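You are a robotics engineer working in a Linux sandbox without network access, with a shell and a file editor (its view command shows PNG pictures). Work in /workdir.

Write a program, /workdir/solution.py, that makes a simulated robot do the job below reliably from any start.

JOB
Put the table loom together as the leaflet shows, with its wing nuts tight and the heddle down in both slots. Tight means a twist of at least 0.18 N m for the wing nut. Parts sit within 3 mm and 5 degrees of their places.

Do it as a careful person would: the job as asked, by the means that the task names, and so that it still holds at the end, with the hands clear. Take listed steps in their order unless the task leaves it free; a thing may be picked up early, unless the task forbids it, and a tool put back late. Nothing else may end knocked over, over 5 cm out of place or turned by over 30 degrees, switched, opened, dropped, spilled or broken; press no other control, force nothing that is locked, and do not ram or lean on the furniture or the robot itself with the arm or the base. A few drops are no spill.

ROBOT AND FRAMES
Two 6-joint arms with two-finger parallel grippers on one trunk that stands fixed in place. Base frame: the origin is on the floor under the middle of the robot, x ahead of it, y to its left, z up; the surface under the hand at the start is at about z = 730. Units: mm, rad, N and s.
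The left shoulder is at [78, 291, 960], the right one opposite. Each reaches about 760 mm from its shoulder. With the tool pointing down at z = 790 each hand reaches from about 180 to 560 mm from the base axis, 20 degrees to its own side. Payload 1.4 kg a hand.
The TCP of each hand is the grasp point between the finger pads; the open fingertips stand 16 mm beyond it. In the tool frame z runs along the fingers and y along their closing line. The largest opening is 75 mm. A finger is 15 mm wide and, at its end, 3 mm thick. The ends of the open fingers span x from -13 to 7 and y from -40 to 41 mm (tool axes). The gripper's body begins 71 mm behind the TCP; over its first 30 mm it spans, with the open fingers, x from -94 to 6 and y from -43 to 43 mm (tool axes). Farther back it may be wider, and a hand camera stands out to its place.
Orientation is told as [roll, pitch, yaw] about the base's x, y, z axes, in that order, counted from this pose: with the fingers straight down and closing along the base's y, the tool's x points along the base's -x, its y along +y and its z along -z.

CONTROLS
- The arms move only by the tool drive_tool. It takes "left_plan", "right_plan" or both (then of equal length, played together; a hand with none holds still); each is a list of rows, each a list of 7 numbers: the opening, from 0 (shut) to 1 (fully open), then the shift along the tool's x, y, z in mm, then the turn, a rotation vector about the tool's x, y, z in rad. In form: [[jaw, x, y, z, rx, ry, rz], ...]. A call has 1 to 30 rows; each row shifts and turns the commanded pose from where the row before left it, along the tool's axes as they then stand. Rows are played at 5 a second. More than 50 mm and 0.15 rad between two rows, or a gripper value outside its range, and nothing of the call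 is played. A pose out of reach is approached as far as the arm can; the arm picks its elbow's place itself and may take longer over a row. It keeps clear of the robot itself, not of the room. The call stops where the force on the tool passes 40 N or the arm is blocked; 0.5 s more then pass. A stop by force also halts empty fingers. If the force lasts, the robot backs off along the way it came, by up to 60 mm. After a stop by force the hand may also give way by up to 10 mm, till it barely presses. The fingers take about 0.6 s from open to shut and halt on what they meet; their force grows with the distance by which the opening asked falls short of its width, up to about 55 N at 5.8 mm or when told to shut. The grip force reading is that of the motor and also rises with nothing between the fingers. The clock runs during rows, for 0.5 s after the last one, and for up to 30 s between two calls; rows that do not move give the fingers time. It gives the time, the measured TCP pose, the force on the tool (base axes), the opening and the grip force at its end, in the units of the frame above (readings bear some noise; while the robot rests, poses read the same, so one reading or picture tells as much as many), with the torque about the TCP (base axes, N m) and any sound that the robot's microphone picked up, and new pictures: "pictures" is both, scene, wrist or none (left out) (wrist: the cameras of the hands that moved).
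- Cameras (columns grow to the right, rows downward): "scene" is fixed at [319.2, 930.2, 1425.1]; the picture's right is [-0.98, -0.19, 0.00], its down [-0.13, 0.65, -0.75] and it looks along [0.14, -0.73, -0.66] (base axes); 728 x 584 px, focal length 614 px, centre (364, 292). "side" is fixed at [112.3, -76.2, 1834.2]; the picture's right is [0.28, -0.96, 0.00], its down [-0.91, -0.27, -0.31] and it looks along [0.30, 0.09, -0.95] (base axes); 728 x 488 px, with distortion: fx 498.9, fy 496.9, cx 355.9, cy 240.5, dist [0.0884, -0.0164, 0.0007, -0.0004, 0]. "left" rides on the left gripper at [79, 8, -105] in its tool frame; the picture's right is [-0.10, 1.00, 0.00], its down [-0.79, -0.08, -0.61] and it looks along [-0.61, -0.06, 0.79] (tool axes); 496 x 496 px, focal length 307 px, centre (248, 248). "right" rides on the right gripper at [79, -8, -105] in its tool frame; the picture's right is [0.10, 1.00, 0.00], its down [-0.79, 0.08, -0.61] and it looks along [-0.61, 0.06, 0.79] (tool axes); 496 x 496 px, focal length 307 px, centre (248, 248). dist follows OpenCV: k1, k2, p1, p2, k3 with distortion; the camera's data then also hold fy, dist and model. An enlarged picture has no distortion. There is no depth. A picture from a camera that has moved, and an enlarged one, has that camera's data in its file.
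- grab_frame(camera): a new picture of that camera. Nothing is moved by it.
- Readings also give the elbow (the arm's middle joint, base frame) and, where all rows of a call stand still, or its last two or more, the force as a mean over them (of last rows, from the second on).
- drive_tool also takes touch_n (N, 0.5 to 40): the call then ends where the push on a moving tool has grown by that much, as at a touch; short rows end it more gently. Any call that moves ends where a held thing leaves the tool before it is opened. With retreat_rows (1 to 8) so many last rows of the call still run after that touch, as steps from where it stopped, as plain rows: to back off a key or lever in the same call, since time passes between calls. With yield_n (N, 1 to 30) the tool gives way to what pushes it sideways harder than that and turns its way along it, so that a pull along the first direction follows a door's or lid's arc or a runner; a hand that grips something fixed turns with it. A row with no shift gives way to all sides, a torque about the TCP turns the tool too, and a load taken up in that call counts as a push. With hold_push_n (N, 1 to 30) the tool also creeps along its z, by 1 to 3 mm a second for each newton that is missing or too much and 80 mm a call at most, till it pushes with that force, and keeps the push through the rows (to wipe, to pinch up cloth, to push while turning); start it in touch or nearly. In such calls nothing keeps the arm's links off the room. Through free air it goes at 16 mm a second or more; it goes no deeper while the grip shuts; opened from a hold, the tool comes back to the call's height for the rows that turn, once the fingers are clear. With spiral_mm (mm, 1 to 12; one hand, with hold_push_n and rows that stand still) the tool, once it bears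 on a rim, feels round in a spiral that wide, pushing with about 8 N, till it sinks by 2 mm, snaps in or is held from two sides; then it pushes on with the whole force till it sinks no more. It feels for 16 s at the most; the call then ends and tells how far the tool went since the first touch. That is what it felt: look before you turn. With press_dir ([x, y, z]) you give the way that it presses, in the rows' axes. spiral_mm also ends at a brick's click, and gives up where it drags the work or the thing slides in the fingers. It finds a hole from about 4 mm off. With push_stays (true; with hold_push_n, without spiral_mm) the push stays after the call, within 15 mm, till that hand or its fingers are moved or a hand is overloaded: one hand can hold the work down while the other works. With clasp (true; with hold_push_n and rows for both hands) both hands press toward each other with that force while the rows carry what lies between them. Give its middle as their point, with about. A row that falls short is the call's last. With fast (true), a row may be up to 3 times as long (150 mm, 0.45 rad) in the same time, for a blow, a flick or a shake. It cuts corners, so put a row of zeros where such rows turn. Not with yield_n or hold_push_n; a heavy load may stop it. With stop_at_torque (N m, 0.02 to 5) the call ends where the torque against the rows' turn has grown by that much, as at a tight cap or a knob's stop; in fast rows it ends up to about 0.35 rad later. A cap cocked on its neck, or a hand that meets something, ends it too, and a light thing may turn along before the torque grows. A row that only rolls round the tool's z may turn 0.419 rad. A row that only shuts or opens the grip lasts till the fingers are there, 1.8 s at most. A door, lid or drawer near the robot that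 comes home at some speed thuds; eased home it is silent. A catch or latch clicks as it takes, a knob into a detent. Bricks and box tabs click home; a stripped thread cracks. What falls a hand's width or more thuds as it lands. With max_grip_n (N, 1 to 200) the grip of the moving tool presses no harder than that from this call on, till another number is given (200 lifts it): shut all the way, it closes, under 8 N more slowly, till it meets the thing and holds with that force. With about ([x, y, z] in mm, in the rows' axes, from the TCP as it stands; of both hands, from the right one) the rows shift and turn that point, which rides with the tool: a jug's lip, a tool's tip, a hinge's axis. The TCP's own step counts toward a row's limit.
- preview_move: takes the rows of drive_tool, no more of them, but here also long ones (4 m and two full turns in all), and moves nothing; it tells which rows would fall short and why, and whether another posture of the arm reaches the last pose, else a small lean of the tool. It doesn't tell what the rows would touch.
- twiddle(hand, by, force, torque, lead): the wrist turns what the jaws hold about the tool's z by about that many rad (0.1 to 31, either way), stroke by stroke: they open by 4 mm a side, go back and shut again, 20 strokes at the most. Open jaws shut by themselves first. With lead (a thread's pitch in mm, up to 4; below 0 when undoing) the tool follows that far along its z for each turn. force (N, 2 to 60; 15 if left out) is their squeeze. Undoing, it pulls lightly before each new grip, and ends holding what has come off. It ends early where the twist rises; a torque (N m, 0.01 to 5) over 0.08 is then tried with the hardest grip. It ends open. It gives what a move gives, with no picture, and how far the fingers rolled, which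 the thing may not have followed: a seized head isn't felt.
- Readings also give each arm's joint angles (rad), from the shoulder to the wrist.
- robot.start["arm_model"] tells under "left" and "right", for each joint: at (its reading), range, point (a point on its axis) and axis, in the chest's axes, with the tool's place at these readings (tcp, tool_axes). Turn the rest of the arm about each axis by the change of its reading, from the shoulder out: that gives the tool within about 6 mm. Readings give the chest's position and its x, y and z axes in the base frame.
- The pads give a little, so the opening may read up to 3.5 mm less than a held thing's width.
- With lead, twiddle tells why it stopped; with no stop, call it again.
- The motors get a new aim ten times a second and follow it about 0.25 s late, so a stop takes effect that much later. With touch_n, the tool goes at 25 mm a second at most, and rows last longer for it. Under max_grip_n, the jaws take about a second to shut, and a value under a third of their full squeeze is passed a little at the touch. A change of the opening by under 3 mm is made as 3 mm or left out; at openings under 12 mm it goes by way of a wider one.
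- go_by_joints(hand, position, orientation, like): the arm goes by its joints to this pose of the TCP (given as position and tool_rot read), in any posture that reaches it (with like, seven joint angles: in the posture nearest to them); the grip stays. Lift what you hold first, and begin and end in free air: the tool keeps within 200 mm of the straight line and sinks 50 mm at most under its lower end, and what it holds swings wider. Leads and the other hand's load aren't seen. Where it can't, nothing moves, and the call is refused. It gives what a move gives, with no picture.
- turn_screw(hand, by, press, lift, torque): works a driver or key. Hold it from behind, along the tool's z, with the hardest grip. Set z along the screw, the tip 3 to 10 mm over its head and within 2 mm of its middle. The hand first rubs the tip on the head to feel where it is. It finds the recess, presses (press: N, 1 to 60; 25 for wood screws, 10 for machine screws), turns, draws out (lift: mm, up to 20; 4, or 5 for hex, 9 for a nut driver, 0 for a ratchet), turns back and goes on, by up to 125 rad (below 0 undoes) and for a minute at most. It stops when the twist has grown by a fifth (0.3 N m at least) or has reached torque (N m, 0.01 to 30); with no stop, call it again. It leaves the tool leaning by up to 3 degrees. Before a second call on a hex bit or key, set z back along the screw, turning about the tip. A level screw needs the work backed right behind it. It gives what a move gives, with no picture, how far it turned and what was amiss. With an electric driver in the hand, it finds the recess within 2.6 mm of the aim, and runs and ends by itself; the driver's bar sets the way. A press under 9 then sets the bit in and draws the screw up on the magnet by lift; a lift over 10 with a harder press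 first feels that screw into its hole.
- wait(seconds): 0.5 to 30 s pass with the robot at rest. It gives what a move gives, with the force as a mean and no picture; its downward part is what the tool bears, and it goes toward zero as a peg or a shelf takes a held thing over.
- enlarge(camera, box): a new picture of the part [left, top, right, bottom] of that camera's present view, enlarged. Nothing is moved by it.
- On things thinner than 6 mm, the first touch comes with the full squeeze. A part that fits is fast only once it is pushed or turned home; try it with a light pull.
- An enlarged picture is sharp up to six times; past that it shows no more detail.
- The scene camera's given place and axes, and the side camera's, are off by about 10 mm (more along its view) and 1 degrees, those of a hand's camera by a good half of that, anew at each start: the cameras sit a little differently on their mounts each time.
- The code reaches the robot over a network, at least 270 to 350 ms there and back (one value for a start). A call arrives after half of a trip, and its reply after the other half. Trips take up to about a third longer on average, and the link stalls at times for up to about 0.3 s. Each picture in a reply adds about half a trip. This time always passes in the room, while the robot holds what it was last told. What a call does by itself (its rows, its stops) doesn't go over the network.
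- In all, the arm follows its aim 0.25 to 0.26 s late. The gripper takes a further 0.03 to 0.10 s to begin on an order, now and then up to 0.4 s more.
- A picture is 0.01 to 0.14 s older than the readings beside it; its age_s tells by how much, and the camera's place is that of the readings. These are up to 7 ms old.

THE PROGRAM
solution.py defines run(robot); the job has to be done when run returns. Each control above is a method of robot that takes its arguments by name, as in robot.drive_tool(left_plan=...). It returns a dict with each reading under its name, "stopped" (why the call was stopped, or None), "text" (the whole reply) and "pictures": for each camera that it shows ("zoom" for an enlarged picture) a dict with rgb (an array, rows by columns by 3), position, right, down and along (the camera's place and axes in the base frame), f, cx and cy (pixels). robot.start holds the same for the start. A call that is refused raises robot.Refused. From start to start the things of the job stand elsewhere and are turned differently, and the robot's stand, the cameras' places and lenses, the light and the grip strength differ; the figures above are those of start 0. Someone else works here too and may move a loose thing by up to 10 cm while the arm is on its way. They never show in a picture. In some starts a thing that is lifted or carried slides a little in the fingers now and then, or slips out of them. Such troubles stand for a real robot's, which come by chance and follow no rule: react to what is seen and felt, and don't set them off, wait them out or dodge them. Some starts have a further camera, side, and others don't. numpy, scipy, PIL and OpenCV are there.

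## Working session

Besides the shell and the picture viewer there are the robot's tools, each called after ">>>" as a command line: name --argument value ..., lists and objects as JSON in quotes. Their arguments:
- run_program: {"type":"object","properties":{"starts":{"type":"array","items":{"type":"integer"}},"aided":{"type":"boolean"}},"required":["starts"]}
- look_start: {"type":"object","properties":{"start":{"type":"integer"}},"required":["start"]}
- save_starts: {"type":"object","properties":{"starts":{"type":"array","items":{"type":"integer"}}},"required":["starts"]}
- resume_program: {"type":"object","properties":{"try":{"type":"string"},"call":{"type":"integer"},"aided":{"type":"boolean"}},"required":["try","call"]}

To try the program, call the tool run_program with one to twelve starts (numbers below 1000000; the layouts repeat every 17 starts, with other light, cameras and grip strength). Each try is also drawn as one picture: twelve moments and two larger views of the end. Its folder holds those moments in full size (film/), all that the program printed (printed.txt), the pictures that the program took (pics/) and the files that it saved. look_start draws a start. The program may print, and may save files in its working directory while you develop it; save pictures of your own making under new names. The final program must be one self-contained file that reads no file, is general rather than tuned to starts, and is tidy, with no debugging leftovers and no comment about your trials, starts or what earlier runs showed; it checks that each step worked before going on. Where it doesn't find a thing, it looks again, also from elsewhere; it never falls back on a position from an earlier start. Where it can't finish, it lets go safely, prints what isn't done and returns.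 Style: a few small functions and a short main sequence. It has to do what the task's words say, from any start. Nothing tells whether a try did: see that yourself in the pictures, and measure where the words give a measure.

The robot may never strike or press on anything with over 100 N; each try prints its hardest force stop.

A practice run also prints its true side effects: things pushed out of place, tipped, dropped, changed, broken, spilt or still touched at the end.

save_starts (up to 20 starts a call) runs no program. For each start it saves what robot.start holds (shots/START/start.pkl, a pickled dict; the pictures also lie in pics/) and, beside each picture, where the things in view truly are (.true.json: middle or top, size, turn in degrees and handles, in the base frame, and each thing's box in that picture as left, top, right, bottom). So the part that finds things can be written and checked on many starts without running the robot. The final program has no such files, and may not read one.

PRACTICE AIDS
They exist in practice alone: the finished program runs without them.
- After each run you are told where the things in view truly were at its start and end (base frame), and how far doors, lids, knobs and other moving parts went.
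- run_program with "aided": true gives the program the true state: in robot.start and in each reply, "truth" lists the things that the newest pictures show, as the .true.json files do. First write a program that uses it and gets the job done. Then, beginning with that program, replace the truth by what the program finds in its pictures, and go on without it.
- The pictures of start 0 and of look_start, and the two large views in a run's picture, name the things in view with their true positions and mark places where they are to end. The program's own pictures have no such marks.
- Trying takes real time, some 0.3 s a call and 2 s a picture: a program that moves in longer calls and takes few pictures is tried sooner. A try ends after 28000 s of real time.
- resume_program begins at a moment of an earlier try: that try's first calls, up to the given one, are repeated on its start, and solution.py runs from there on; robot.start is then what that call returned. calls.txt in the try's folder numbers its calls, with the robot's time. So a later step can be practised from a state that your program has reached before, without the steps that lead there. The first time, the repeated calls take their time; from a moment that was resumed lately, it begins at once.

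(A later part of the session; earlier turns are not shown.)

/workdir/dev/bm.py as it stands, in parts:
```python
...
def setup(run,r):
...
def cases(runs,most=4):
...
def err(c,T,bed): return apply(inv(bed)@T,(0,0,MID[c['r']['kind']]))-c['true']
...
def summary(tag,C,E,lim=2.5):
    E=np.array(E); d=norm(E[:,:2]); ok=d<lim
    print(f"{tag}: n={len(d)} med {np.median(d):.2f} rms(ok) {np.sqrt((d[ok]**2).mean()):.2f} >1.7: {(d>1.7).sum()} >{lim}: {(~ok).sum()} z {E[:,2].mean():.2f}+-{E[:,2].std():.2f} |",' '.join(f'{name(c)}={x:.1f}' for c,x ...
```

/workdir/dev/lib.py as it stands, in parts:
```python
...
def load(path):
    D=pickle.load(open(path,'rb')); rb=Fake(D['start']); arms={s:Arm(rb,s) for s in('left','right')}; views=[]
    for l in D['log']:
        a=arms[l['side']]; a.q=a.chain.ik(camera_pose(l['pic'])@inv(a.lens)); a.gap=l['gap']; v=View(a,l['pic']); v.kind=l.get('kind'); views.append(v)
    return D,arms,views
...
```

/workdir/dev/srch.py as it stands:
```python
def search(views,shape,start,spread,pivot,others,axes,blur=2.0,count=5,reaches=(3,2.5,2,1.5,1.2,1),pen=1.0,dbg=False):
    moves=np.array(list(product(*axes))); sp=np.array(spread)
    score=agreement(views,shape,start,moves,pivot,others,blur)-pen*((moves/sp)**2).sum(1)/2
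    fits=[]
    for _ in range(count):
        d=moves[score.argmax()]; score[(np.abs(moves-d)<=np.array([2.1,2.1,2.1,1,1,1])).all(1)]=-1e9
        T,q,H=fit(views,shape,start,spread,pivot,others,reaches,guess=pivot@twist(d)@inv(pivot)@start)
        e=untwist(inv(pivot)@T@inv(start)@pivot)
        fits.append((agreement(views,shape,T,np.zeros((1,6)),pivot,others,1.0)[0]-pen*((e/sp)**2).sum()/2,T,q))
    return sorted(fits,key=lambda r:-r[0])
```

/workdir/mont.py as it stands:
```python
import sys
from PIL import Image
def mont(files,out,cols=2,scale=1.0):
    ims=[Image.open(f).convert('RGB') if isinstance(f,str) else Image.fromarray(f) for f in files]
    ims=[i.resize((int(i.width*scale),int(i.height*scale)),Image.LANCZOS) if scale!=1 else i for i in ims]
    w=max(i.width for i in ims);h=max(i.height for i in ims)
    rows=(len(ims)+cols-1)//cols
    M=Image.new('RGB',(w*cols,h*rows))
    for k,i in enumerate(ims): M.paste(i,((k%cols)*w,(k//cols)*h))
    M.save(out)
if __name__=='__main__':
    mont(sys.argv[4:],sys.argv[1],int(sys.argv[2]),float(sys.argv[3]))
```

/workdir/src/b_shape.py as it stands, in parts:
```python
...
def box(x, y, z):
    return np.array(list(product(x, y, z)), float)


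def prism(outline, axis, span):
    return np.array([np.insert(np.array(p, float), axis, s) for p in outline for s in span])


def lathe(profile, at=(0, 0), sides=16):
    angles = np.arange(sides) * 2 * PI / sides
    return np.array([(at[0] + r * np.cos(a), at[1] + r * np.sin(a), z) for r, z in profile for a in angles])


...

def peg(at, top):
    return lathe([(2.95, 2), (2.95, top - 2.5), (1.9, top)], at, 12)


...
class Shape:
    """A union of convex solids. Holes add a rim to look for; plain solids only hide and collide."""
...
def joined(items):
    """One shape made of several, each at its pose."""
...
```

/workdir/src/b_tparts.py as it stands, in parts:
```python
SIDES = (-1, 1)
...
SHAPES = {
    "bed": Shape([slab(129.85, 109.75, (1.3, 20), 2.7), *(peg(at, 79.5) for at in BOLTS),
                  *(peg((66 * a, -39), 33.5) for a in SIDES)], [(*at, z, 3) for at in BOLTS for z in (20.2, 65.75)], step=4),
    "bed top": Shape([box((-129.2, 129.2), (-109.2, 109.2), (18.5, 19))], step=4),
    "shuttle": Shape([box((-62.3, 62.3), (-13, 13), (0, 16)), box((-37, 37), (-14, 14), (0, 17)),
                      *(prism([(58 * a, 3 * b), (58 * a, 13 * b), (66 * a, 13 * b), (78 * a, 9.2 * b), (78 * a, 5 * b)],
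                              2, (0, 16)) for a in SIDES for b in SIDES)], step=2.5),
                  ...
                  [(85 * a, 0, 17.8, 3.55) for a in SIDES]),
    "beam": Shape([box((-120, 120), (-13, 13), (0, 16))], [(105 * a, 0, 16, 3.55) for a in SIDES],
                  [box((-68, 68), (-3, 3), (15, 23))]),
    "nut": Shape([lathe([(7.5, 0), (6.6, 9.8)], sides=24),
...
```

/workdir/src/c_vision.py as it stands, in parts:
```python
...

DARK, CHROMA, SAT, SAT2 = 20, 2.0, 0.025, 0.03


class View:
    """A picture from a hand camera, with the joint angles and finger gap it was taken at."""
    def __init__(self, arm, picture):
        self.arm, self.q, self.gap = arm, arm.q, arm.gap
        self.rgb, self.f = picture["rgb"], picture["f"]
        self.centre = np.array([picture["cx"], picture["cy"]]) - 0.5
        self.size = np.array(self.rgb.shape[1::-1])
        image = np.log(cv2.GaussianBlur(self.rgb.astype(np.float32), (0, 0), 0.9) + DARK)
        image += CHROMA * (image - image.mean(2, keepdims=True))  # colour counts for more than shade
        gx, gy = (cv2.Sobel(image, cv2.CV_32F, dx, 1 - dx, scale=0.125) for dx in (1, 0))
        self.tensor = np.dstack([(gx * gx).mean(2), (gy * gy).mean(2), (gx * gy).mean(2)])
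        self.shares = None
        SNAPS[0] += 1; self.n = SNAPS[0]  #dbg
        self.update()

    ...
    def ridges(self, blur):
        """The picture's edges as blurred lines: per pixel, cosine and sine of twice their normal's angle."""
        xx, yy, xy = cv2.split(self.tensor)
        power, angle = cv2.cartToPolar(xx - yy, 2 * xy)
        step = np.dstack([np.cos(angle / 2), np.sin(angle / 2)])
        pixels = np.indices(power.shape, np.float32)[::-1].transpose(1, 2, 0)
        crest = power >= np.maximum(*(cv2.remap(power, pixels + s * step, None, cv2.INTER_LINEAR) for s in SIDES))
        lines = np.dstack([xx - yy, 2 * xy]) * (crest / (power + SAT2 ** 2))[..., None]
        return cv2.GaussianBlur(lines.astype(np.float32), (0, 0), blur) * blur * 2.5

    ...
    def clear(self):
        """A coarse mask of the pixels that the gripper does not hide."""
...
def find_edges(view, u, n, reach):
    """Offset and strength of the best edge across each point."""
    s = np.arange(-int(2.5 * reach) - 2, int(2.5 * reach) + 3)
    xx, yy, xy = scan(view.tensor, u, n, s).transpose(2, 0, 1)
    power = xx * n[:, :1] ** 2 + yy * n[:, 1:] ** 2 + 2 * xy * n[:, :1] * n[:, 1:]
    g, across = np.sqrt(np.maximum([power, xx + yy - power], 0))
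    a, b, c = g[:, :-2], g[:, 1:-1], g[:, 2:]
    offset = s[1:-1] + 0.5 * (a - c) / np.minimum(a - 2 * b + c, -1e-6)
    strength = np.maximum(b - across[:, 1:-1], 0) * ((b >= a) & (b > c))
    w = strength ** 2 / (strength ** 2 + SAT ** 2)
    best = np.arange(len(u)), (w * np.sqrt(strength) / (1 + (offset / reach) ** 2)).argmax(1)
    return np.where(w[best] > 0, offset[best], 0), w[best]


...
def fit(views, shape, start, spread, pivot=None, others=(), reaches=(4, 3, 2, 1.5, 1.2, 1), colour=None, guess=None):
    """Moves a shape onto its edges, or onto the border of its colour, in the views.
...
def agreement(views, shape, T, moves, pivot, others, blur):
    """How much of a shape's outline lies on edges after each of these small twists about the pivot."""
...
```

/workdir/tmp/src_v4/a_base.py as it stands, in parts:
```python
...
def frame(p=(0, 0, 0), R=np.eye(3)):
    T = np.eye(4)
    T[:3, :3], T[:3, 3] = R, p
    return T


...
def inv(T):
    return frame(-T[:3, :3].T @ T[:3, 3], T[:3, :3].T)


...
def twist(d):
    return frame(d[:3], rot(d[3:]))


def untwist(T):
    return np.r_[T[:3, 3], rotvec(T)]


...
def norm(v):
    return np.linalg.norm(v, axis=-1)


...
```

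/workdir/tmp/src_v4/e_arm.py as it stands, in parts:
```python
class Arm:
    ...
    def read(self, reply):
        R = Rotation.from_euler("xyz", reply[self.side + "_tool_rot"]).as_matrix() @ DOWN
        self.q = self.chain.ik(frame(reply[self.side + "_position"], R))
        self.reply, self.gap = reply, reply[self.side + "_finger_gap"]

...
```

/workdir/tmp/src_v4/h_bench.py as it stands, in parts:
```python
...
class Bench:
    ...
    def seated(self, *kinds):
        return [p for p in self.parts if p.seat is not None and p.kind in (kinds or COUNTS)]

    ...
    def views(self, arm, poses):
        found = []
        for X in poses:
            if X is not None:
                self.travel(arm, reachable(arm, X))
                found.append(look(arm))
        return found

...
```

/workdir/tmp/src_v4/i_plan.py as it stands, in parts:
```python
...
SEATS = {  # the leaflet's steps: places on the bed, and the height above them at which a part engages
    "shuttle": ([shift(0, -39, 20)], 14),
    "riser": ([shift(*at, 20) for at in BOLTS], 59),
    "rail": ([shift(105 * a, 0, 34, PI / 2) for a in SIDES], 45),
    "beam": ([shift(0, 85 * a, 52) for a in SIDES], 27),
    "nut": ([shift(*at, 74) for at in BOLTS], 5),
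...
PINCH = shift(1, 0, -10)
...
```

View /workdir/start0/pics/000_scene.png

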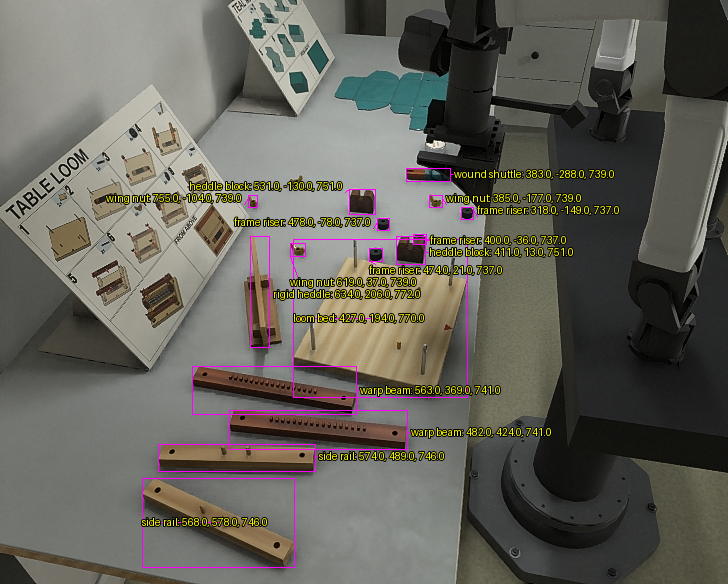

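```bash
cd /workdir; cat dev/lib.py | head -40; cat dev/b8.py; python - <<'E'
import re
s=open('src/b_tparts.py').read()
s=s.replace('''*(peg((66 * a, -39), 33.5) for a in SIDES)], [(*at, z, 3)''','''*(peg((66 * a, -39), 33.5, 2.2) for a in SIDES), prism([(0, -109), (8, -97), (-8, -97)], 2, (19, 20.1))],
                 [(*at, z, 3)''')
s=s.replace('''box((-62.3, 62.3), (-13, 13), (0, 16)), box((-37, 37), (-14, 14), (0, 17)),
                      *(prism([(58 * a, 3 * b), (58 * a, 13 * b), (66 * a, 13 * b), (78 * a, 9.2 * b), (78 * a, 5 * b)],''','''box((-62.3, 62.3), (-13, 13), (0, 16)), box((-37, 37), (-14, 14), (0, 17)),
                      *(prism([(58 * a, 3.6 * b), (58 * a, 13 * b), (66 * a, 13 * b), (79 * a, 9.2 * b), (79 * a, 5 * b)],''')
open('src/b_tparts.py','w').write(s)
s=open('src/b_shape.py').read()
s=s.replace('''def peg(at, top):
    return lathe([(2.95, 2), (2.95, top - 2.5), (1.9, top)], at, 12)''','''def peg(at, top, radius=2.95):
    return lathe([(radius, 2), (radius, top - 2.5), (0.65 * radius, top)], at, 12)''')
open('src/b_shape.py','w').write(s)
E
cat > dev/b10.py <<'E'
exec(open('/workdir/dev/bm.py').read()); exec(open('/workdir/dev/srch.py').read())
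C=pickle.load(open('tmp/cases.pkl','rb'))
half=int(sys.argv[1]); C=[c for c in C if c['n']<3]
g=np.arange(-12,12.1,1.0); AX=(g,g,[0],[0],[0],np.arange(-3,4)*0.008)
SP=(4,4,3,.012,.012,.012)
L={}
def loom(b,kinds):
    key=(id(b),len(b.parts),kinds)
    if key not in L:
        if len(L)>6: L.clear()
        L[key]=joined([(b.bed.shape,np.eye(4)),*((p.shape,p.seat) for p in b.seated(*kinds))])
    return L[key]
def new(kinds,hide,**k):
    def f(b,views,held):
        others=[*((p.shape,p.pose,1.5) for p in b.seated(*hide)),held]
        return search(views,loom(b,kinds),b.bed.pose,SP,frame(views[0].tool[:3,3]),others,AX,**k)[0][1]
    return f
F=('riser','rail','beam','block')
V={'tri':new(F,('shuttle','nut','heddle')),'shuttle':new(F+('shuttle',),('nut','heddle'))}
V=dict(list(V.items())[half::2]); E={k:[] for k in V}; t={k:0 for k in V}
for c in C:
    r=c['r']; b,arm,views=setup(c['run'],r); T=views[0].tool@r['held']
    for k,f in V.items():
        t0=time.time(); E[k].append(err(c,T,f(b,views,(SHAPES[r['kind']],T,2.0)))); t[k]+=time.time()-t0
for k in V: summary(f'{k} {t[k]/len(C):.2f}s',C,E[k])
E
export OMP_NUM_THREADS=1; (python dev/b10.py 0 & python dev/b10.py 1; wait) 2>&1 | tail
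```

```text
import sys,glob,pickle,time,os; import inspect as pyinspect
sys.path.insert(0,'/workdir')
for _f in sorted(glob.glob('/workdir/src/[a-y]_*.py')): exec(open(_f).read())
from mont import mont
from scipy.spatial import cKDTree
np.set_printoptions(precision=2,suppress=True,linewidth=200)
class Fake:
    def __init__(s,start): s.start=start
def things(st):
    t=st['truth']; return t['things'] if isinstance(t,dict) else t
def load(path):
    D=pickle.load(open(path,'rb')); rb=Fake(D['start']); arms={s:Arm(rb,s) for s in('left','right')}; views=[]
    for l in D['log']:
        a=arms[l['side']]; a.q=a.chain.ik(camera_pose(l['pic'])@inv(a.lens)); a.gap=l['gap']; v=View(a,l['pic']); v.kind=l.get('kind'); views.append(v)
    return D,arms,views
def draw(view,items,others=(),scale=1):
    img=cv2.resize(view.rgb,None,fx=scale,fy=scale,interpolation=cv2.INTER_CUBIC)
    for k,(shape,T) in enumerate(items):
        i,w=outline(view,shape,T,[*others,*hand_of(view,shape)])
        for u in (view.project(apply(T,shape.points[i]))+0.5)*scale-0.5:
            cv2.circle(img,tuple(np.rint(u*8).astype(int)),6,[(0,255,0),(255,0,255),(0,255,255)][k%3],-1,cv2.LINE_AA,3)
    return img
def refine(build,obs,free,rounds=4,fixed={},psig=1.5):
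    P={k:v.default for k,v in pyinspect.signature(build).parameters.items()}; P.update(fixed)
    for rd in range(rounds):
        cache={}
        def shapes(kw):
            key=str(kw)
            if key not in cache:
                S=build(**{**P,**kw}); Ds=[]
                for k in free:
                    S2=build(**{**P,**kw,k:P[k]+0.02})
                    d,j=cKDTree(np.c_[S2.points,np.abs(S2.along)*3]).query(np.c_[S.points,np.abs(S.along)*3])
                    D=S2.points[j]-S.points; D-=S.along*(D*S.along).sum(1)[:,None]; D[norm(D)>0.1]=0
                    Ds.append(D/0.02)
                cache[key]=S,np.array(Ds)
            return cache[key]
        n=len(free); HH=np.eye(n)/psig**2; gg=np.zeros(n); qs=[]
        for o in obs:
            S,Ds=shapes(o.get('kw',{})); T0=o['T']; piv=o.get('pivot',T0); oth=o.get('others',())
exec(open('/workdir/dev/bm.py').read()); exec(open('/workdir/dev/srch.py').read())
C={name(c)[:-3]:c for c in pickle.load(open('tmp/cases.pkl','rb'))}
g=np.arange(-12,12.1,1.0); AX=(g,g,[0],[0],[0],np.arange(-3,4)*0.008); ims=[]
for a in sys.argv[1:]:
    c=C[a]; r=c['r']; b,arm,views=setup(c['run'],r); T=views[0].tool@r['held']; S=SHAPES[r['kind']]
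    others=[*((p.shape,p.pose,1.5) for p in b.seated('shuttle','nut','heddle')),(S,T,2.0)]; piv=frame(views[0].tool[:3,3])
    F=search(views,b.loom,b.bed.pose,(4,4,3,.012,.012,.012),piv,others,AX)
    for s,X,q in F: print(a,round(s,1),round(q,2),err(c,T,X),untwist(inv(piv)@X@inv(b.bed.pose)@piv)*DEG)
    im=draw(views[0],[(S,T),(b.loom,F[0][1])],[(S,T,0.)],1.5); cv2.putText(im,a,(5,20),0,0.7,(255,255,0),2); ims.append(im)
while len(ims)%2: ims.append(ims[0]*0)
Image.fromarray(np.vstack([np.hstack(ims[i:i+2]) for i in range(0,len(ims),2)])).save('tmp/a.png')
tri 0.30s: n=212 med 0.82 rms(ok) 1.01 >1.7: 31 >2.5: 15 z -0.43+-1.40 | 8:9ris=4.1 8:14rai=6.0 8:23bea=4.3 8:24bea=3.3 8:25bea=3.8 11:27bea=6.7 11:28bea=7.3 11:29bea=7.9 12:24rai=2.5 12:25rai=4.6 12:61rai=2.6 12:82rai=4.3 16:41hed=2.8 16:42hed=2.7 16:43hed=3.8
shuttle 0.33s: n=212 med 0.85 rms(ok) 1.08 >1.7: 29 >2.5: 9 z -0.07+-1.68 | 7:10ris=3.1 8:23bea=2.7 11:23rai=2.7 11:27bea=7.2 11:28bea=6.5 11:29bea=7.5 16:41hed=2.8 16:42hed=2.7 16:43hed=3.9
```

```bash
cd /workdir; python - <<'E'
s=open('src/c_vision.py').read()
s=s.replace('''DARK, CHROMA, SAT, SAT2 = 20, 2.0, 0.025, 0.03


''','')
s=s.replace('+ DARK)','+ 20)').replace('image += CHROMA * (','image += 2 * (').replace('SAT2 ** 2','0.03 ** 2').replace('SAT ** 2','0.025 ** 2')
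s=s.rstrip()+'''


def search(views, shape, start, spread, span, pivot=None, others=()):
    """Like fit, but first tries a grid of moves within the span. Gives the pose, its quality and a score."""
    pivot, steps = start if pivot is None else pivot, np.repeat((1, 1.3 / shape.radius), 3)
    moves = np.array(list(product(*(np.arange(-n, n + 1) for n in np.rint(span / steps))))) * steps
    scores = agreement(views, shape, start, moves, pivot, others, 2.0) - norm(moves / spread) ** 2 / 2
    fits = []
    for _ in range(5):
        best = moves[scores.argmax()]
        scores[norm((moves - best)[:, :3]) < 2.9] = -np.inf
        T, quality, _ = fit(views, shape, start, spread, pivot, others, (3, 2.5, 2, 1.5, 1.2, 1),
                            guess=pivot @ twist(best) @ inv(pivot) @ start)
        odds = norm(untwist(inv(pivot) @ T @ inv(start) @ pivot) / spread) ** 2 / 2
        fits.append((T, quality, agreement(views, shape, T, np.zeros((1, 6)), pivot, others, 1.0)[0] - odds))
    return max(fits, key=lambda r: r[2])


'''
open('src/c_vision.py','w').write(s)
s=open('src/b_tparts.py').read()
s=s.replace('''    "beam": Shape([box((-120, 120), (-13, 13), (0, 16))], [(105 * a, 0, 16, 3.55) for a in SIDES],
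                  [box((-68, 68), (-3, 3), (15, 23))]),''','''    "beam": Shape([box((-120, 120), (-13, 13), (0, 16))], [(105 * a, 0, 16, 3.55) for a in SIDES],
                  [box((-66, 66), (-2.8, 2.8), (15, 22.5))]),''')
open('src/b_tparts.py','w').write(s)
E
cat > dev/b11.py <<'E'
exec(open('/workdir/dev/bm.py').read())
C=pickle.load(open('tmp/cases.pkl','rb'))
half=int(sys.argv[1]); C=[c for c in C if c['n']<3]
SP=(4,4,3,.012,.012,.012)
L={}
def loom(b,kinds):
    key=(id(b),len(b.parts),kinds)
    if key not in L:
        if len(L)>6: L.clear()
        L[key]=joined([(b.bed.shape,np.eye(4)),*((p.shape,p.seat) for p in b.seated(*kinds))])
    return L[key]
F=('riser','rail','beam','block','shuttle')
def held_old(views,r):
    S=SHAPES[r['kind']]; tool=views[0].tool; T=tool@r['before'][0]; spread=(2, 0.7, 2, 0.015, 0.04, 0.2 if r['kind'] == "nut" else 0.015)
    for reaches in (8, 6, 4, 3, 2), (4, 3, 2, 1.5), (3, 2, 1.5, 1.2):
        T, quality, _ = fit(views, S, T, spread, tool @ inv(PINCH), reaches=reaches)
    return T
def held_new(views,r):
    S=SHAPES[r['kind']]; tool=views[0].tool; T=tool@r['before'][0]; spread=(3, 0.7, 2, 0.015, 0.04, 0.2 if r['kind'] == "nut" else 0.015)
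    piv=tool@inv(PINCH)
    if S.radius>60: piv=frame(piv[:3,3],T[:3,:3])
    return search(views,S,T,spread,(12 if S.radius>60 else 4,1,4,0,0.06,0),piv)[0]
V={'old':held_old,'new':held_new}
V=dict(list(V.items())[half::2]); E={k:[] for k in V}; t={k:0 for k in V}
for c in C:
    r=c['r']; b,arm,views=setup(c['run'],r)
    for k,f in V.items():
        t0=time.time(); T=f(views,r)
        others=[*((p.shape,p.pose,1.5) for p in b.seated('nut','heddle')),(SHAPES[r['kind']],T,2.0)]
        bed=search(views,loom(b,F),b.bed.pose,SP,(12,12,0,0,0,.024),frame(views[0].tool[:3,3]),others)[0]
        E[k].append(err(c,T,bed)); t[k]+=time.time()-t0
for k in V:
    summary(f'{k} {t[k]/len(C):.2f}s',C,E[k]); E_=np.array(E[k])
    for kind in SEATS:
        m=np.array([c['r']['kind']==kind for c in C])
        if m.any(): print('   ',kind,m.sum(),'rms',np.sqrt(np.median(E_[m]**2,0)*2.2),'mean z',E_[m,2].mean().round(2))
E
export OMP_NUM_THREADS=1; (python dev/b11.py 0 & python dev/b11.py 1; wait) 2>&1 | tail -30
```

```text
old 0.37s: n=212 med 1.19 rms(ok) 1.28 >1.7: 49 >2.5: 14 z -0.55+-1.76 | 3:0shu=2.9 7:10ris=3.4 8:23bea=2.7 8:52nut=2.9 8:53nut=2.6 11:13ris=3.1 11:27bea=6.1 11:28bea=6.5 11:29bea=7.6 12:112nut=2.5 12:114nut=2.6 12:116nut=2.5 16:33nut=3.1 16:41hed=2.6
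    shuttle 17 rms [2.57 0.38 3.36] mean z -2.21
    riser 82 rms [0.78 0.83 1.17] mean z -0.57
    rail 43 rms [0.81 0.69 2.71] mean z 0.99
    beam 30 rms [0.63 0.78 1.82] mean z -1.32
    nut 32 rms [1.07 1.22 2.1 ] mean z -1.24
    block 5 rms [0.15 2.51 1.9 ] mean z -1.36
    heddle 3 rms [2.05 1.07 6.1 ] mean z 3.65
new 0.48s: n=212 med 1.14 rms(ok) 1.28 >1.7: 49 >2.5: 10 z -0.42+-1.78 | 3:0shu=2.6 7:10ris=3.4 8:23bea=2.7 8:52nut=2.8 8:53nut=2.5 11:13ris=3.1 11:25bea=5.3 12:114nut=2.9 16:42hed=8.5 16:43hed=3.4
    shuttle 17 rms [2.48 0.42 2.2 ] mean z -1.71
    riser 82 rms [0.74 0.82 1.15] mean z -0.52
    rail 43 rms [0.8  0.67 2.6 ] mean z 1.03
    beam 30 rms [0.69 0.88 1.42] mean z -1.17
    nut 32 rms [1.   1.21 1.98] mean z -1.02
    block 5 rms [0.14 2.5  1.94] mean z -1.36
    heddle 3 rms [4.47 0.68 7.64] mean z 4.13
```

```bash
cd /workdir; for r in runs/030* runs/034*; do echo "== $r: $(grep -c PLAN $r/notes.txt) picks"; grep -n -i "left the\|thud\|slid\|slip" $r/notes.txt | cut -c1-170 | head -8; done
```

```text
== runs/030_start0: 14 picks
829:HALT stopped in row 3 (left hand): the held thing left the tool; the commanded pose is now the measured one []
1188:HALT stopped in row 3 (left hand): the held thing left the tool; the commanded pose is now the measured one []
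1211:HALT stopped in row 3 (left hand): the held thing left the tool; the commanded pose is now the measured one []
1429:HALT stopped in row 3 (left hand): the held thing left the tool; the commanded pose is now the measured one []
1460:HALT stopped in row 3 (left hand): the held thing left the tool; the commanded pose is now the measured one []
1487:HALT stopped in row 3 (left hand): the held thing left the tool; the commanded pose is now the measured one []
1514:HALT stopped in row 3 (left hand): the held thing left the tool; the commanded pose is now the measured one []
1541:HALT stopped in row 3 (left hand): the held thing left the tool; the commanded pose is now the measured one []
== runs/030_start10: 14 picks
945:HALT stopped in row 3 (left hand): the held thing left the tool; the commanded pose is now the measured one []
== runs/030_start13: 11 picks
199:HALT stopped in row 7 (right hand): the held thing left the tool; the commanded pose is now the measured one []
== runs/030_start2: 8 picks
== runs/030_start6: 9 picks
686:TEXT 429 ["left joints allow a turn about the tool's z of: [2.094, -2.094]", 'heard: thud']
== runs/030_start7: 9 picks
== runs/034_start1: 13 picks
331:HALT stopped in row 3 (right hand): the held thing left the tool; the commanded pose is now the measured one []
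374:HALT stopped in row 3 (right hand): the held thing left the tool; the commanded pose is now the measured one []
403:HALT stopped in row 3 (right hand): the held thing left the tool; the commanded pose is now the measured one []
426:HALT stopped in row 3 (right hand): the held thing left the tool; the commanded pose is now the measured one []
450:HALT stopped in row 3 (right hand): the held thing left the tool; the commanded pose is now the measured one []
531:TEXT 517 ['heard: thud', 'stops so far: 1, the hardest at 40 N']
644:TEXT 617 ['heard: thud, thud', 'stops so far: 3, the hardest at 40 N']
664:HALT stopped in row 13 (right hand): the held thing left the tool; the commanded pose is now the measured one []
== runs/034_start11: 15 picks
== runs/034_start12: 19 picks
766:HALT stopped in row 18 (left hand): the held thing left the tool; the commanded pose is now the measured one []
905:HALT stopped in row 14 (left hand): the held thing left the tool; the commanded pose is now the measured one []
== runs/034_start14: 8 picks
== runs/034_start15: 1 picks
== runs/034_start16: 19 picks
451:HALT stopped in row 18 (left hand): the held thing left the tool; the commanded pose is now the measured one []
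492:HALT stopped in row 18 (left hand): the held thing left the tool; the commanded pose is now the measured one []
497:HALT stopped in row 3 (left hand): the held thing left the tool; the commanded pose is now the measured one []
502:HALT stopped in row 3 (left hand): the held thing left the tool; the commanded pose is now the measured one []
515:HALT stopped in row 3 (left hand): the held thing left the tool; the commanded pose is now the measured one []
572:HALT stopped in row 17 (left hand): the held thing left the tool; the commanded pose is now the measured one []
== runs/034_start3: 5 picks
== runs/034_start4: 0 picks
== runs/034_start5: 0 picks
== runs/034_start7: 7 picks
== runs/034_start8: 16 picks
503:HALT stopped in row 11 (right hand): the held thing left the tool; the commanded pose is now the measured one []
== runs/034_start9:  picksgrep: runs/034_start9/notes.txt: No such file or directory
grep: runs/034_start9/notes.txt: No such file or directory
```

```bash
cd /workdir; python - <<'E'
s=open('dev/lib.py').read()
s=s.replace("exec(open(_f).read())","exec(_patch(open(_f).read()))").replace("for _f in sorted","def _patch(t):\n    for p in filter(None,os.environ.get('PATCH','').split(';;')): t=t.replace(*p.split('=>'))\n    return t\nfor _f in sorted",1)
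open('dev/lib.py','w').write(s)
E
cat > dev/b12.py <<'E'
exec(open('/workdir/dev/bm.py').read())
C=pickle.load(open('tmp/cases.pkl','rb')); C=[c for c in C if c['n']<2]
SP=(4,4,3,.012,.012,.012)
L={}
def loom(b,kinds):
    key=(id(b),len(b.parts),kinds)
    if key not in L:
        if len(L)>6: L.clear()
        L[key]=joined([(b.bed.shape,np.eye(4)),*((p.shape,p.seat) for p in b.seated(*kinds))])
    return L[key]
F=('riser','rail','beam','block','shuttle')
def held_new(views,r):
    S=SHAPES[r['kind']]; tool=views[0].tool; T=tool@r['before'][0]; spread=(3, 0.7, 2, 0.015, 0.04, 0.2 if r['kind'] == "nut" else 0.015)
    piv=tool@inv(PINCH)
    if S.radius>60: piv=frame(piv[:3,3],T[:3,:3])
    return search(views,S,T,spread,(12 if S.radius>60 else 4,1,4,0,0.06,0),piv)[0]
E={'rec':[],'new':[]}; D=[]
for c in C:
    r=c['r']; b,arm,views=setup(c['run'],r)
    T=held_new(views,r)
    others=[*((p.shape,p.pose,1.5) for p in b.seated('nut','heddle')),(SHAPES[r['kind']],T,2.0)]
    bed=search(views,loom(b,F),b.bed.pose,SP,(12,12,0,0,0,.024),frame(views[0].tool[:3,3]),others)[0]
    E['new'].append(err(c,T,bed)); E['rec'].append(err(c,views[0].tool@r['held'],bed))
    x=(inv(bed)@views[0].tool)[:2,0]; x=-x/norm(x); D.append(np.array([[x[0],x[1],0],[-x[1],x[0],0],[0,0,1]]))
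print(os.environ.get('PATCH'))
for k in E:
    summary(k,C,E[k]); E_=np.einsum('nij,nj->ni',np.array(D),np.array(E[k]))
    for kind in SEATS:
        m=np.array([c['r']['kind']==kind for c in C])
        if m.any(): md=np.median(E_[m],0); print('   ',kind,m.sum(),'median',md,'sd',np.median(np.abs(E_[m]-md),0)*1.48)
E
export OMP_NUM_THREADS=1; (python dev/b12.py > tmp/o1 & PATCH='0.9) + 20)=>0.9) + 90);;0.03 ** 2=>0.018 ** 2;;0.025 ** 2=>0.015 ** 2' python dev/b12.py > tmp/o2; wait) 2>&1 | tail -30; cat tmp/o1 tmp/o2
```

```text
None
rec: n=161 med 0.81 rms(ok) 1.05 >1.7: 20 >2.5: 6 z -0.05+-1.67 | 7:10ris=3.1 8:23bea=2.7 11:27bea=6.2 11:28bea=6.5 16:41hed=2.8 16:42hed=2.7
    shuttle 16 median [ 0.56 -0.11 -1.35] sd [0.48 0.37 0.44]
    riser 62 median [ 0.35 -0.03 -0.08] sd [0.66 0.46 0.68]
    rail 32 median [-0.05 -0.29  0.75] sd [0.55 0.73 2.92]
    beam 22 median [ 0.21  0.07 -0.57] sd [0.58 0.69 1.2 ]
    nut 23 median [ 0.55  0.04 -0.76] sd [1.19 0.46 1.28]
    block 4 median [ 0.69 -0.48 -1.24] sd [1.14 1.   0.22]
    heddle 2 median [-2.72  0.48  5.46] sd [0.12 0.27 2.51]
new: n=161 med 1.09 rms(ok) 1.27 >1.7: 35 >2.5: 6 z -0.42+-1.76 | 3:0shu=2.6 7:10ris=3.4 8:23bea=2.7 8:52nut=2.8 11:25bea=5.3 16:42hed=8.5
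    shuttle 16 median [ 1.5  -0.03 -1.48] sd [0.45 0.38 0.59]
    riser 62 median [ 0.73 -0.   -0.62] sd [0.7  0.49 0.83]
    rail 32 median [-0.09 -0.16  0.66] sd [0.6  0.66 3.31]
    beam 22 median [-0.    0.05 -0.89] sd [0.82 0.82 1.3 ]
    nut 23 median [ 0.8  -0.03 -0.98] sd [0.58 0.54 1.41]
    block 4 median [ 0.81 -0.47 -1.57] sd [1.27 1.   0.49]
    heddle 2 median [-3.24  0.48  3.08] sd [7.82 0.11 3.06]
0.9) + 20)=>0.9) + 90);;0.03 ** 2=>0.018 ** 2;;0.025 ** 2=>0.015 ** 2
rec: n=161 med 0.80 rms(ok) 1.03 >1.7: 20 >2.5: 6 z -0.04+-1.64 | 7:10ris=3.0 8:23bea=2.7 11:27bea=6.6 11:28bea=6.6 16:41hed=2.7 16:42hed=2.7
    shuttle 16 median [ 0.66 -0.02 -1.4 ] sd [0.6  0.25 0.44]
    riser 62 median [ 0.34 -0.06  0.03] sd [0.59 0.43 0.7 ]
    rail 32 median [-0.15 -0.23  0.8 ] sd [0.55 0.67 2.82]
    beam 22 median [ 0.2  -0.06 -0.63] sd [0.59 0.61 1.06]
    nut 23 median [ 0.62 -0.05 -0.49] sd [1.09 0.57 1.23]
    block 4 median [ 0.67 -0.46 -1.3 ] sd [1.17 1.02 0.2 ]
    heddle 2 median [-2.66  0.55  5.31] sd [0.07 0.21 2.55]
new: n=161 med 0.99 rms(ok) 1.18 >1.7: 28 >2.5: 5 z -0.22+-1.67 | 1:10ris=2.5 3:0shu=2.5 7:10ris=3.2 8:23bea=2.7 16:42hed=7.6
    shuttle 16 median [ 1.5  -0.03 -1.35] sd [0.5  0.33 0.81]
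    riser 62 median [ 0.56 -0.05 -0.24] sd [0.67 0.47 0.74]
    rail 32 median [-0.19 -0.15  0.88] sd [0.64 0.61 3.01]
    beam 22 median [ 0.17 -0.05 -0.67] sd [0.78 0.67 0.93]
    nut 23 median [ 0.68 -0.08 -0.73] sd [0.86 0.5  1.37]
    block 4 median [ 0.68 -0.45 -1.37] sd [1.18 1.02 0.46]
    heddle 2 median [-2.59  0.51  2.65] sd [7.44 0.1  3.78]
```

```bash
cd /workdir; export OMP_NUM_THREADS=1; (PATCH='0.9) + 20)=>0.9) + 90);;0.03 ** 2=>0.018 ** 2;;0.025 ** 2=>0.015 ** 2;;(79 * a=>(78 * a;;(3, 2.5, 2, 1.5, 1.2, 1)=>(3, 2.5, 2, 2, 1.5, 1.5)' python dev/b12.py > tmp/o1 & PATCH='0.9) + 20)=>0.9) + 300);;0.03 ** 2=>0.008 ** 2;;0.025 ** 2=>0.007 ** 2;;(79 * a=>(77.5 * a' python dev/b12.py > tmp/o2; wait) 2>&1 | tail -30; cat tmp/o1 tmp/o2 | grep -v "^    .*XX"; diff <(sed -n '/^def find_edges/,/^def find_border/p' tmp/src_v4/c_vision.py) /dev/null | head -30
```

```text
0.9) + 20)=>0.9) + 90);;0.03 ** 2=>0.018 ** 2;;0.025 ** 2=>0.015 ** 2;;(79 * a=>(78 * a;;(3, 2.5, 2, 1.5, 1.2, 1)=>(3, 2.5, 2, 2, 1.5, 1.5)
rec: n=161 med 0.77 rms(ok) 0.98 >1.7: 18 >2.5: 8 z -0.10+-1.50 | 7:10ris=2.9 8:23bea=2.8 8:51nut=2.7 11:27bea=7.2 11:28bea=6.7 16:36blo=2.5 16:41hed=2.7 16:42hed=2.7
    shuttle 16 median [ 0.64 -0.07 -1.37] sd [0.56 0.24 0.44]
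    riser 62 median [ 0.37 -0.06  0.12] sd [0.6  0.4  0.74]
    rail 32 median [-0.19  0.17  0.7 ] sd [0.6  0.78 1.78]
    beam 22 median [ 0.22 -0.1  -0.62] sd [0.57 0.66 0.76]
    nut 23 median [ 0.55  0.01 -0.65] sd [1.27 0.49 1.16]
    block 4 median [ 0.65 -0.46 -1.24] sd [1.09 1.02 0.16]
    heddle 2 median [-2.61  0.51  5.23] sd [0.03 0.23 2.56]
new: n=161 med 0.87 rms(ok) 1.08 >1.7: 23 >2.5: 4 z -0.21+-1.45 | 7:10ris=3.1 8:23bea=2.8 16:41hed=2.5 16:42hed=7.6
    shuttle 16 median [ 0.59 -0.1  -1.38] sd [0.49 0.25 0.32]
    riser 62 median [ 0.56 -0.06 -0.16] sd [0.6  0.44 0.76]
    rail 32 median [-0.23  0.1   0.61] sd [0.56 0.67 2.27]
    beam 22 median [ 0.18 -0.02 -0.56] sd [0.66 0.71 0.74]
    nut 23 median [ 0.66 -0.1  -0.95] sd [1.35 0.5  1.08]
    block 4 median [ 0.67 -0.43 -1.3 ] sd [1.1  1.01 0.48]
    heddle 2 median [-2.56  0.42  2.4 ] sd [7.49 0.01 2.95]
0.9) + 20)=>0.9) + 300);;0.03 ** 2=>0.008 ** 2;;0.025 ** 2=>0.007 ** 2;;(79 * a=>(77.5 * a
rec: n=161 med 0.77 rms(ok) 1.03 >1.7: 26 >2.5: 8 z -0.09+-1.48 | 7:10ris=2.9 8:23bea=2.6 8:51nut=2.7 11:27bea=6.8 11:28bea=6.6 16:36blo=2.8 16:41hed=2.6 16:42hed=2.7
    shuttle 16 median [ 0.54 -0.02 -1.34] sd [0.47 0.29 0.44]
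    riser 62 median [ 0.32 -0.1   0.21] sd [0.49 0.46 0.77]
    rail 32 median [-0.27  0.21  0.81] sd [0.75 0.81 1.57]
    beam 22 median [ 0.22 -0.03 -0.76] sd [0.53 0.52 0.66]
    nut 23 median [ 0.61  0.05 -0.92] sd [1.12 0.46 1.09]
    block 4 median [ 0.64 -0.46 -1.28] sd [1.13 0.98 0.16]
    heddle 2 median [-2.56  0.6   5.18] sd [0.02 0.18 2.58]
new: n=161 med 0.79 rms(ok) 1.03 >1.7: 22 >2.5: 6 z -0.09+-1.40 | 7:10ris=3.0 8:23bea=2.7 8:52nut=3.1 16:36blo=2.8 16:41hed=2.7 16:42hed=7.5
    shuttle 16 median [ 0.11 -0.03 -0.89] sd [0.51 0.3  0.32]
    riser 62 median [ 0.4  -0.1   0.13] sd [0.54 0.46 0.76]
    rail 32 median [-0.24  0.26  0.96] sd [0.52 0.84 1.72]
    beam 22 median [ 0.07  0.02 -0.56] sd [0.81 0.59 0.67]
    nut 23 median [ 0.56 -0.05 -0.64] sd [1.52 0.51 1.39]
    block 4 median [ 0.6  -0.44 -1.26] sd [1.14 0.98 0.38]
    heddle 2 median [-2.38  0.53  2.4 ] sd [7.48 0.04 3.93]
1,15d0
< def find_edges(view, u, n, reach):
<     """Offset and strength of the best brightness edge across each point."""
<     s = np.arange(-int(2.5 * reach) - 2, int(2.5 * reach) + 3)
<     gx, gy, level = (scan(image, u, n, s) for image in (view.gx, view.gy, view.level))
<     nx, ny = n[:, 0, None, None], n[:, 1, None, None]
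<     g, across = norm(gx * nx + gy * ny), norm(gy * nx - gx * ny)
<     a, b, c = g[:, :-2], g[:, 1:-1], g[:, 2:]
<     offset = s[1:-1] + 0.5 * (a - c) / np.minimum(a - 2 * b + c, -1e-6)
<     strength = np.maximum(b - across[:, 1:-1], 0) / np.maximum(level[:, 1:-1], 12) * ((b >= a) & (b > c))
<     w = strength ** 2 / (strength ** 2 + 0.04 ** 2)
<     best = np.arange(len(u)), (w * np.sqrt(strength) / (1 + (offset / reach) ** 2)).argmax(1)
<     return np.where(w[best] > 0, offset[best], 0), w[best]
< 
< 
< def find_border(share, u, n, reach):
```

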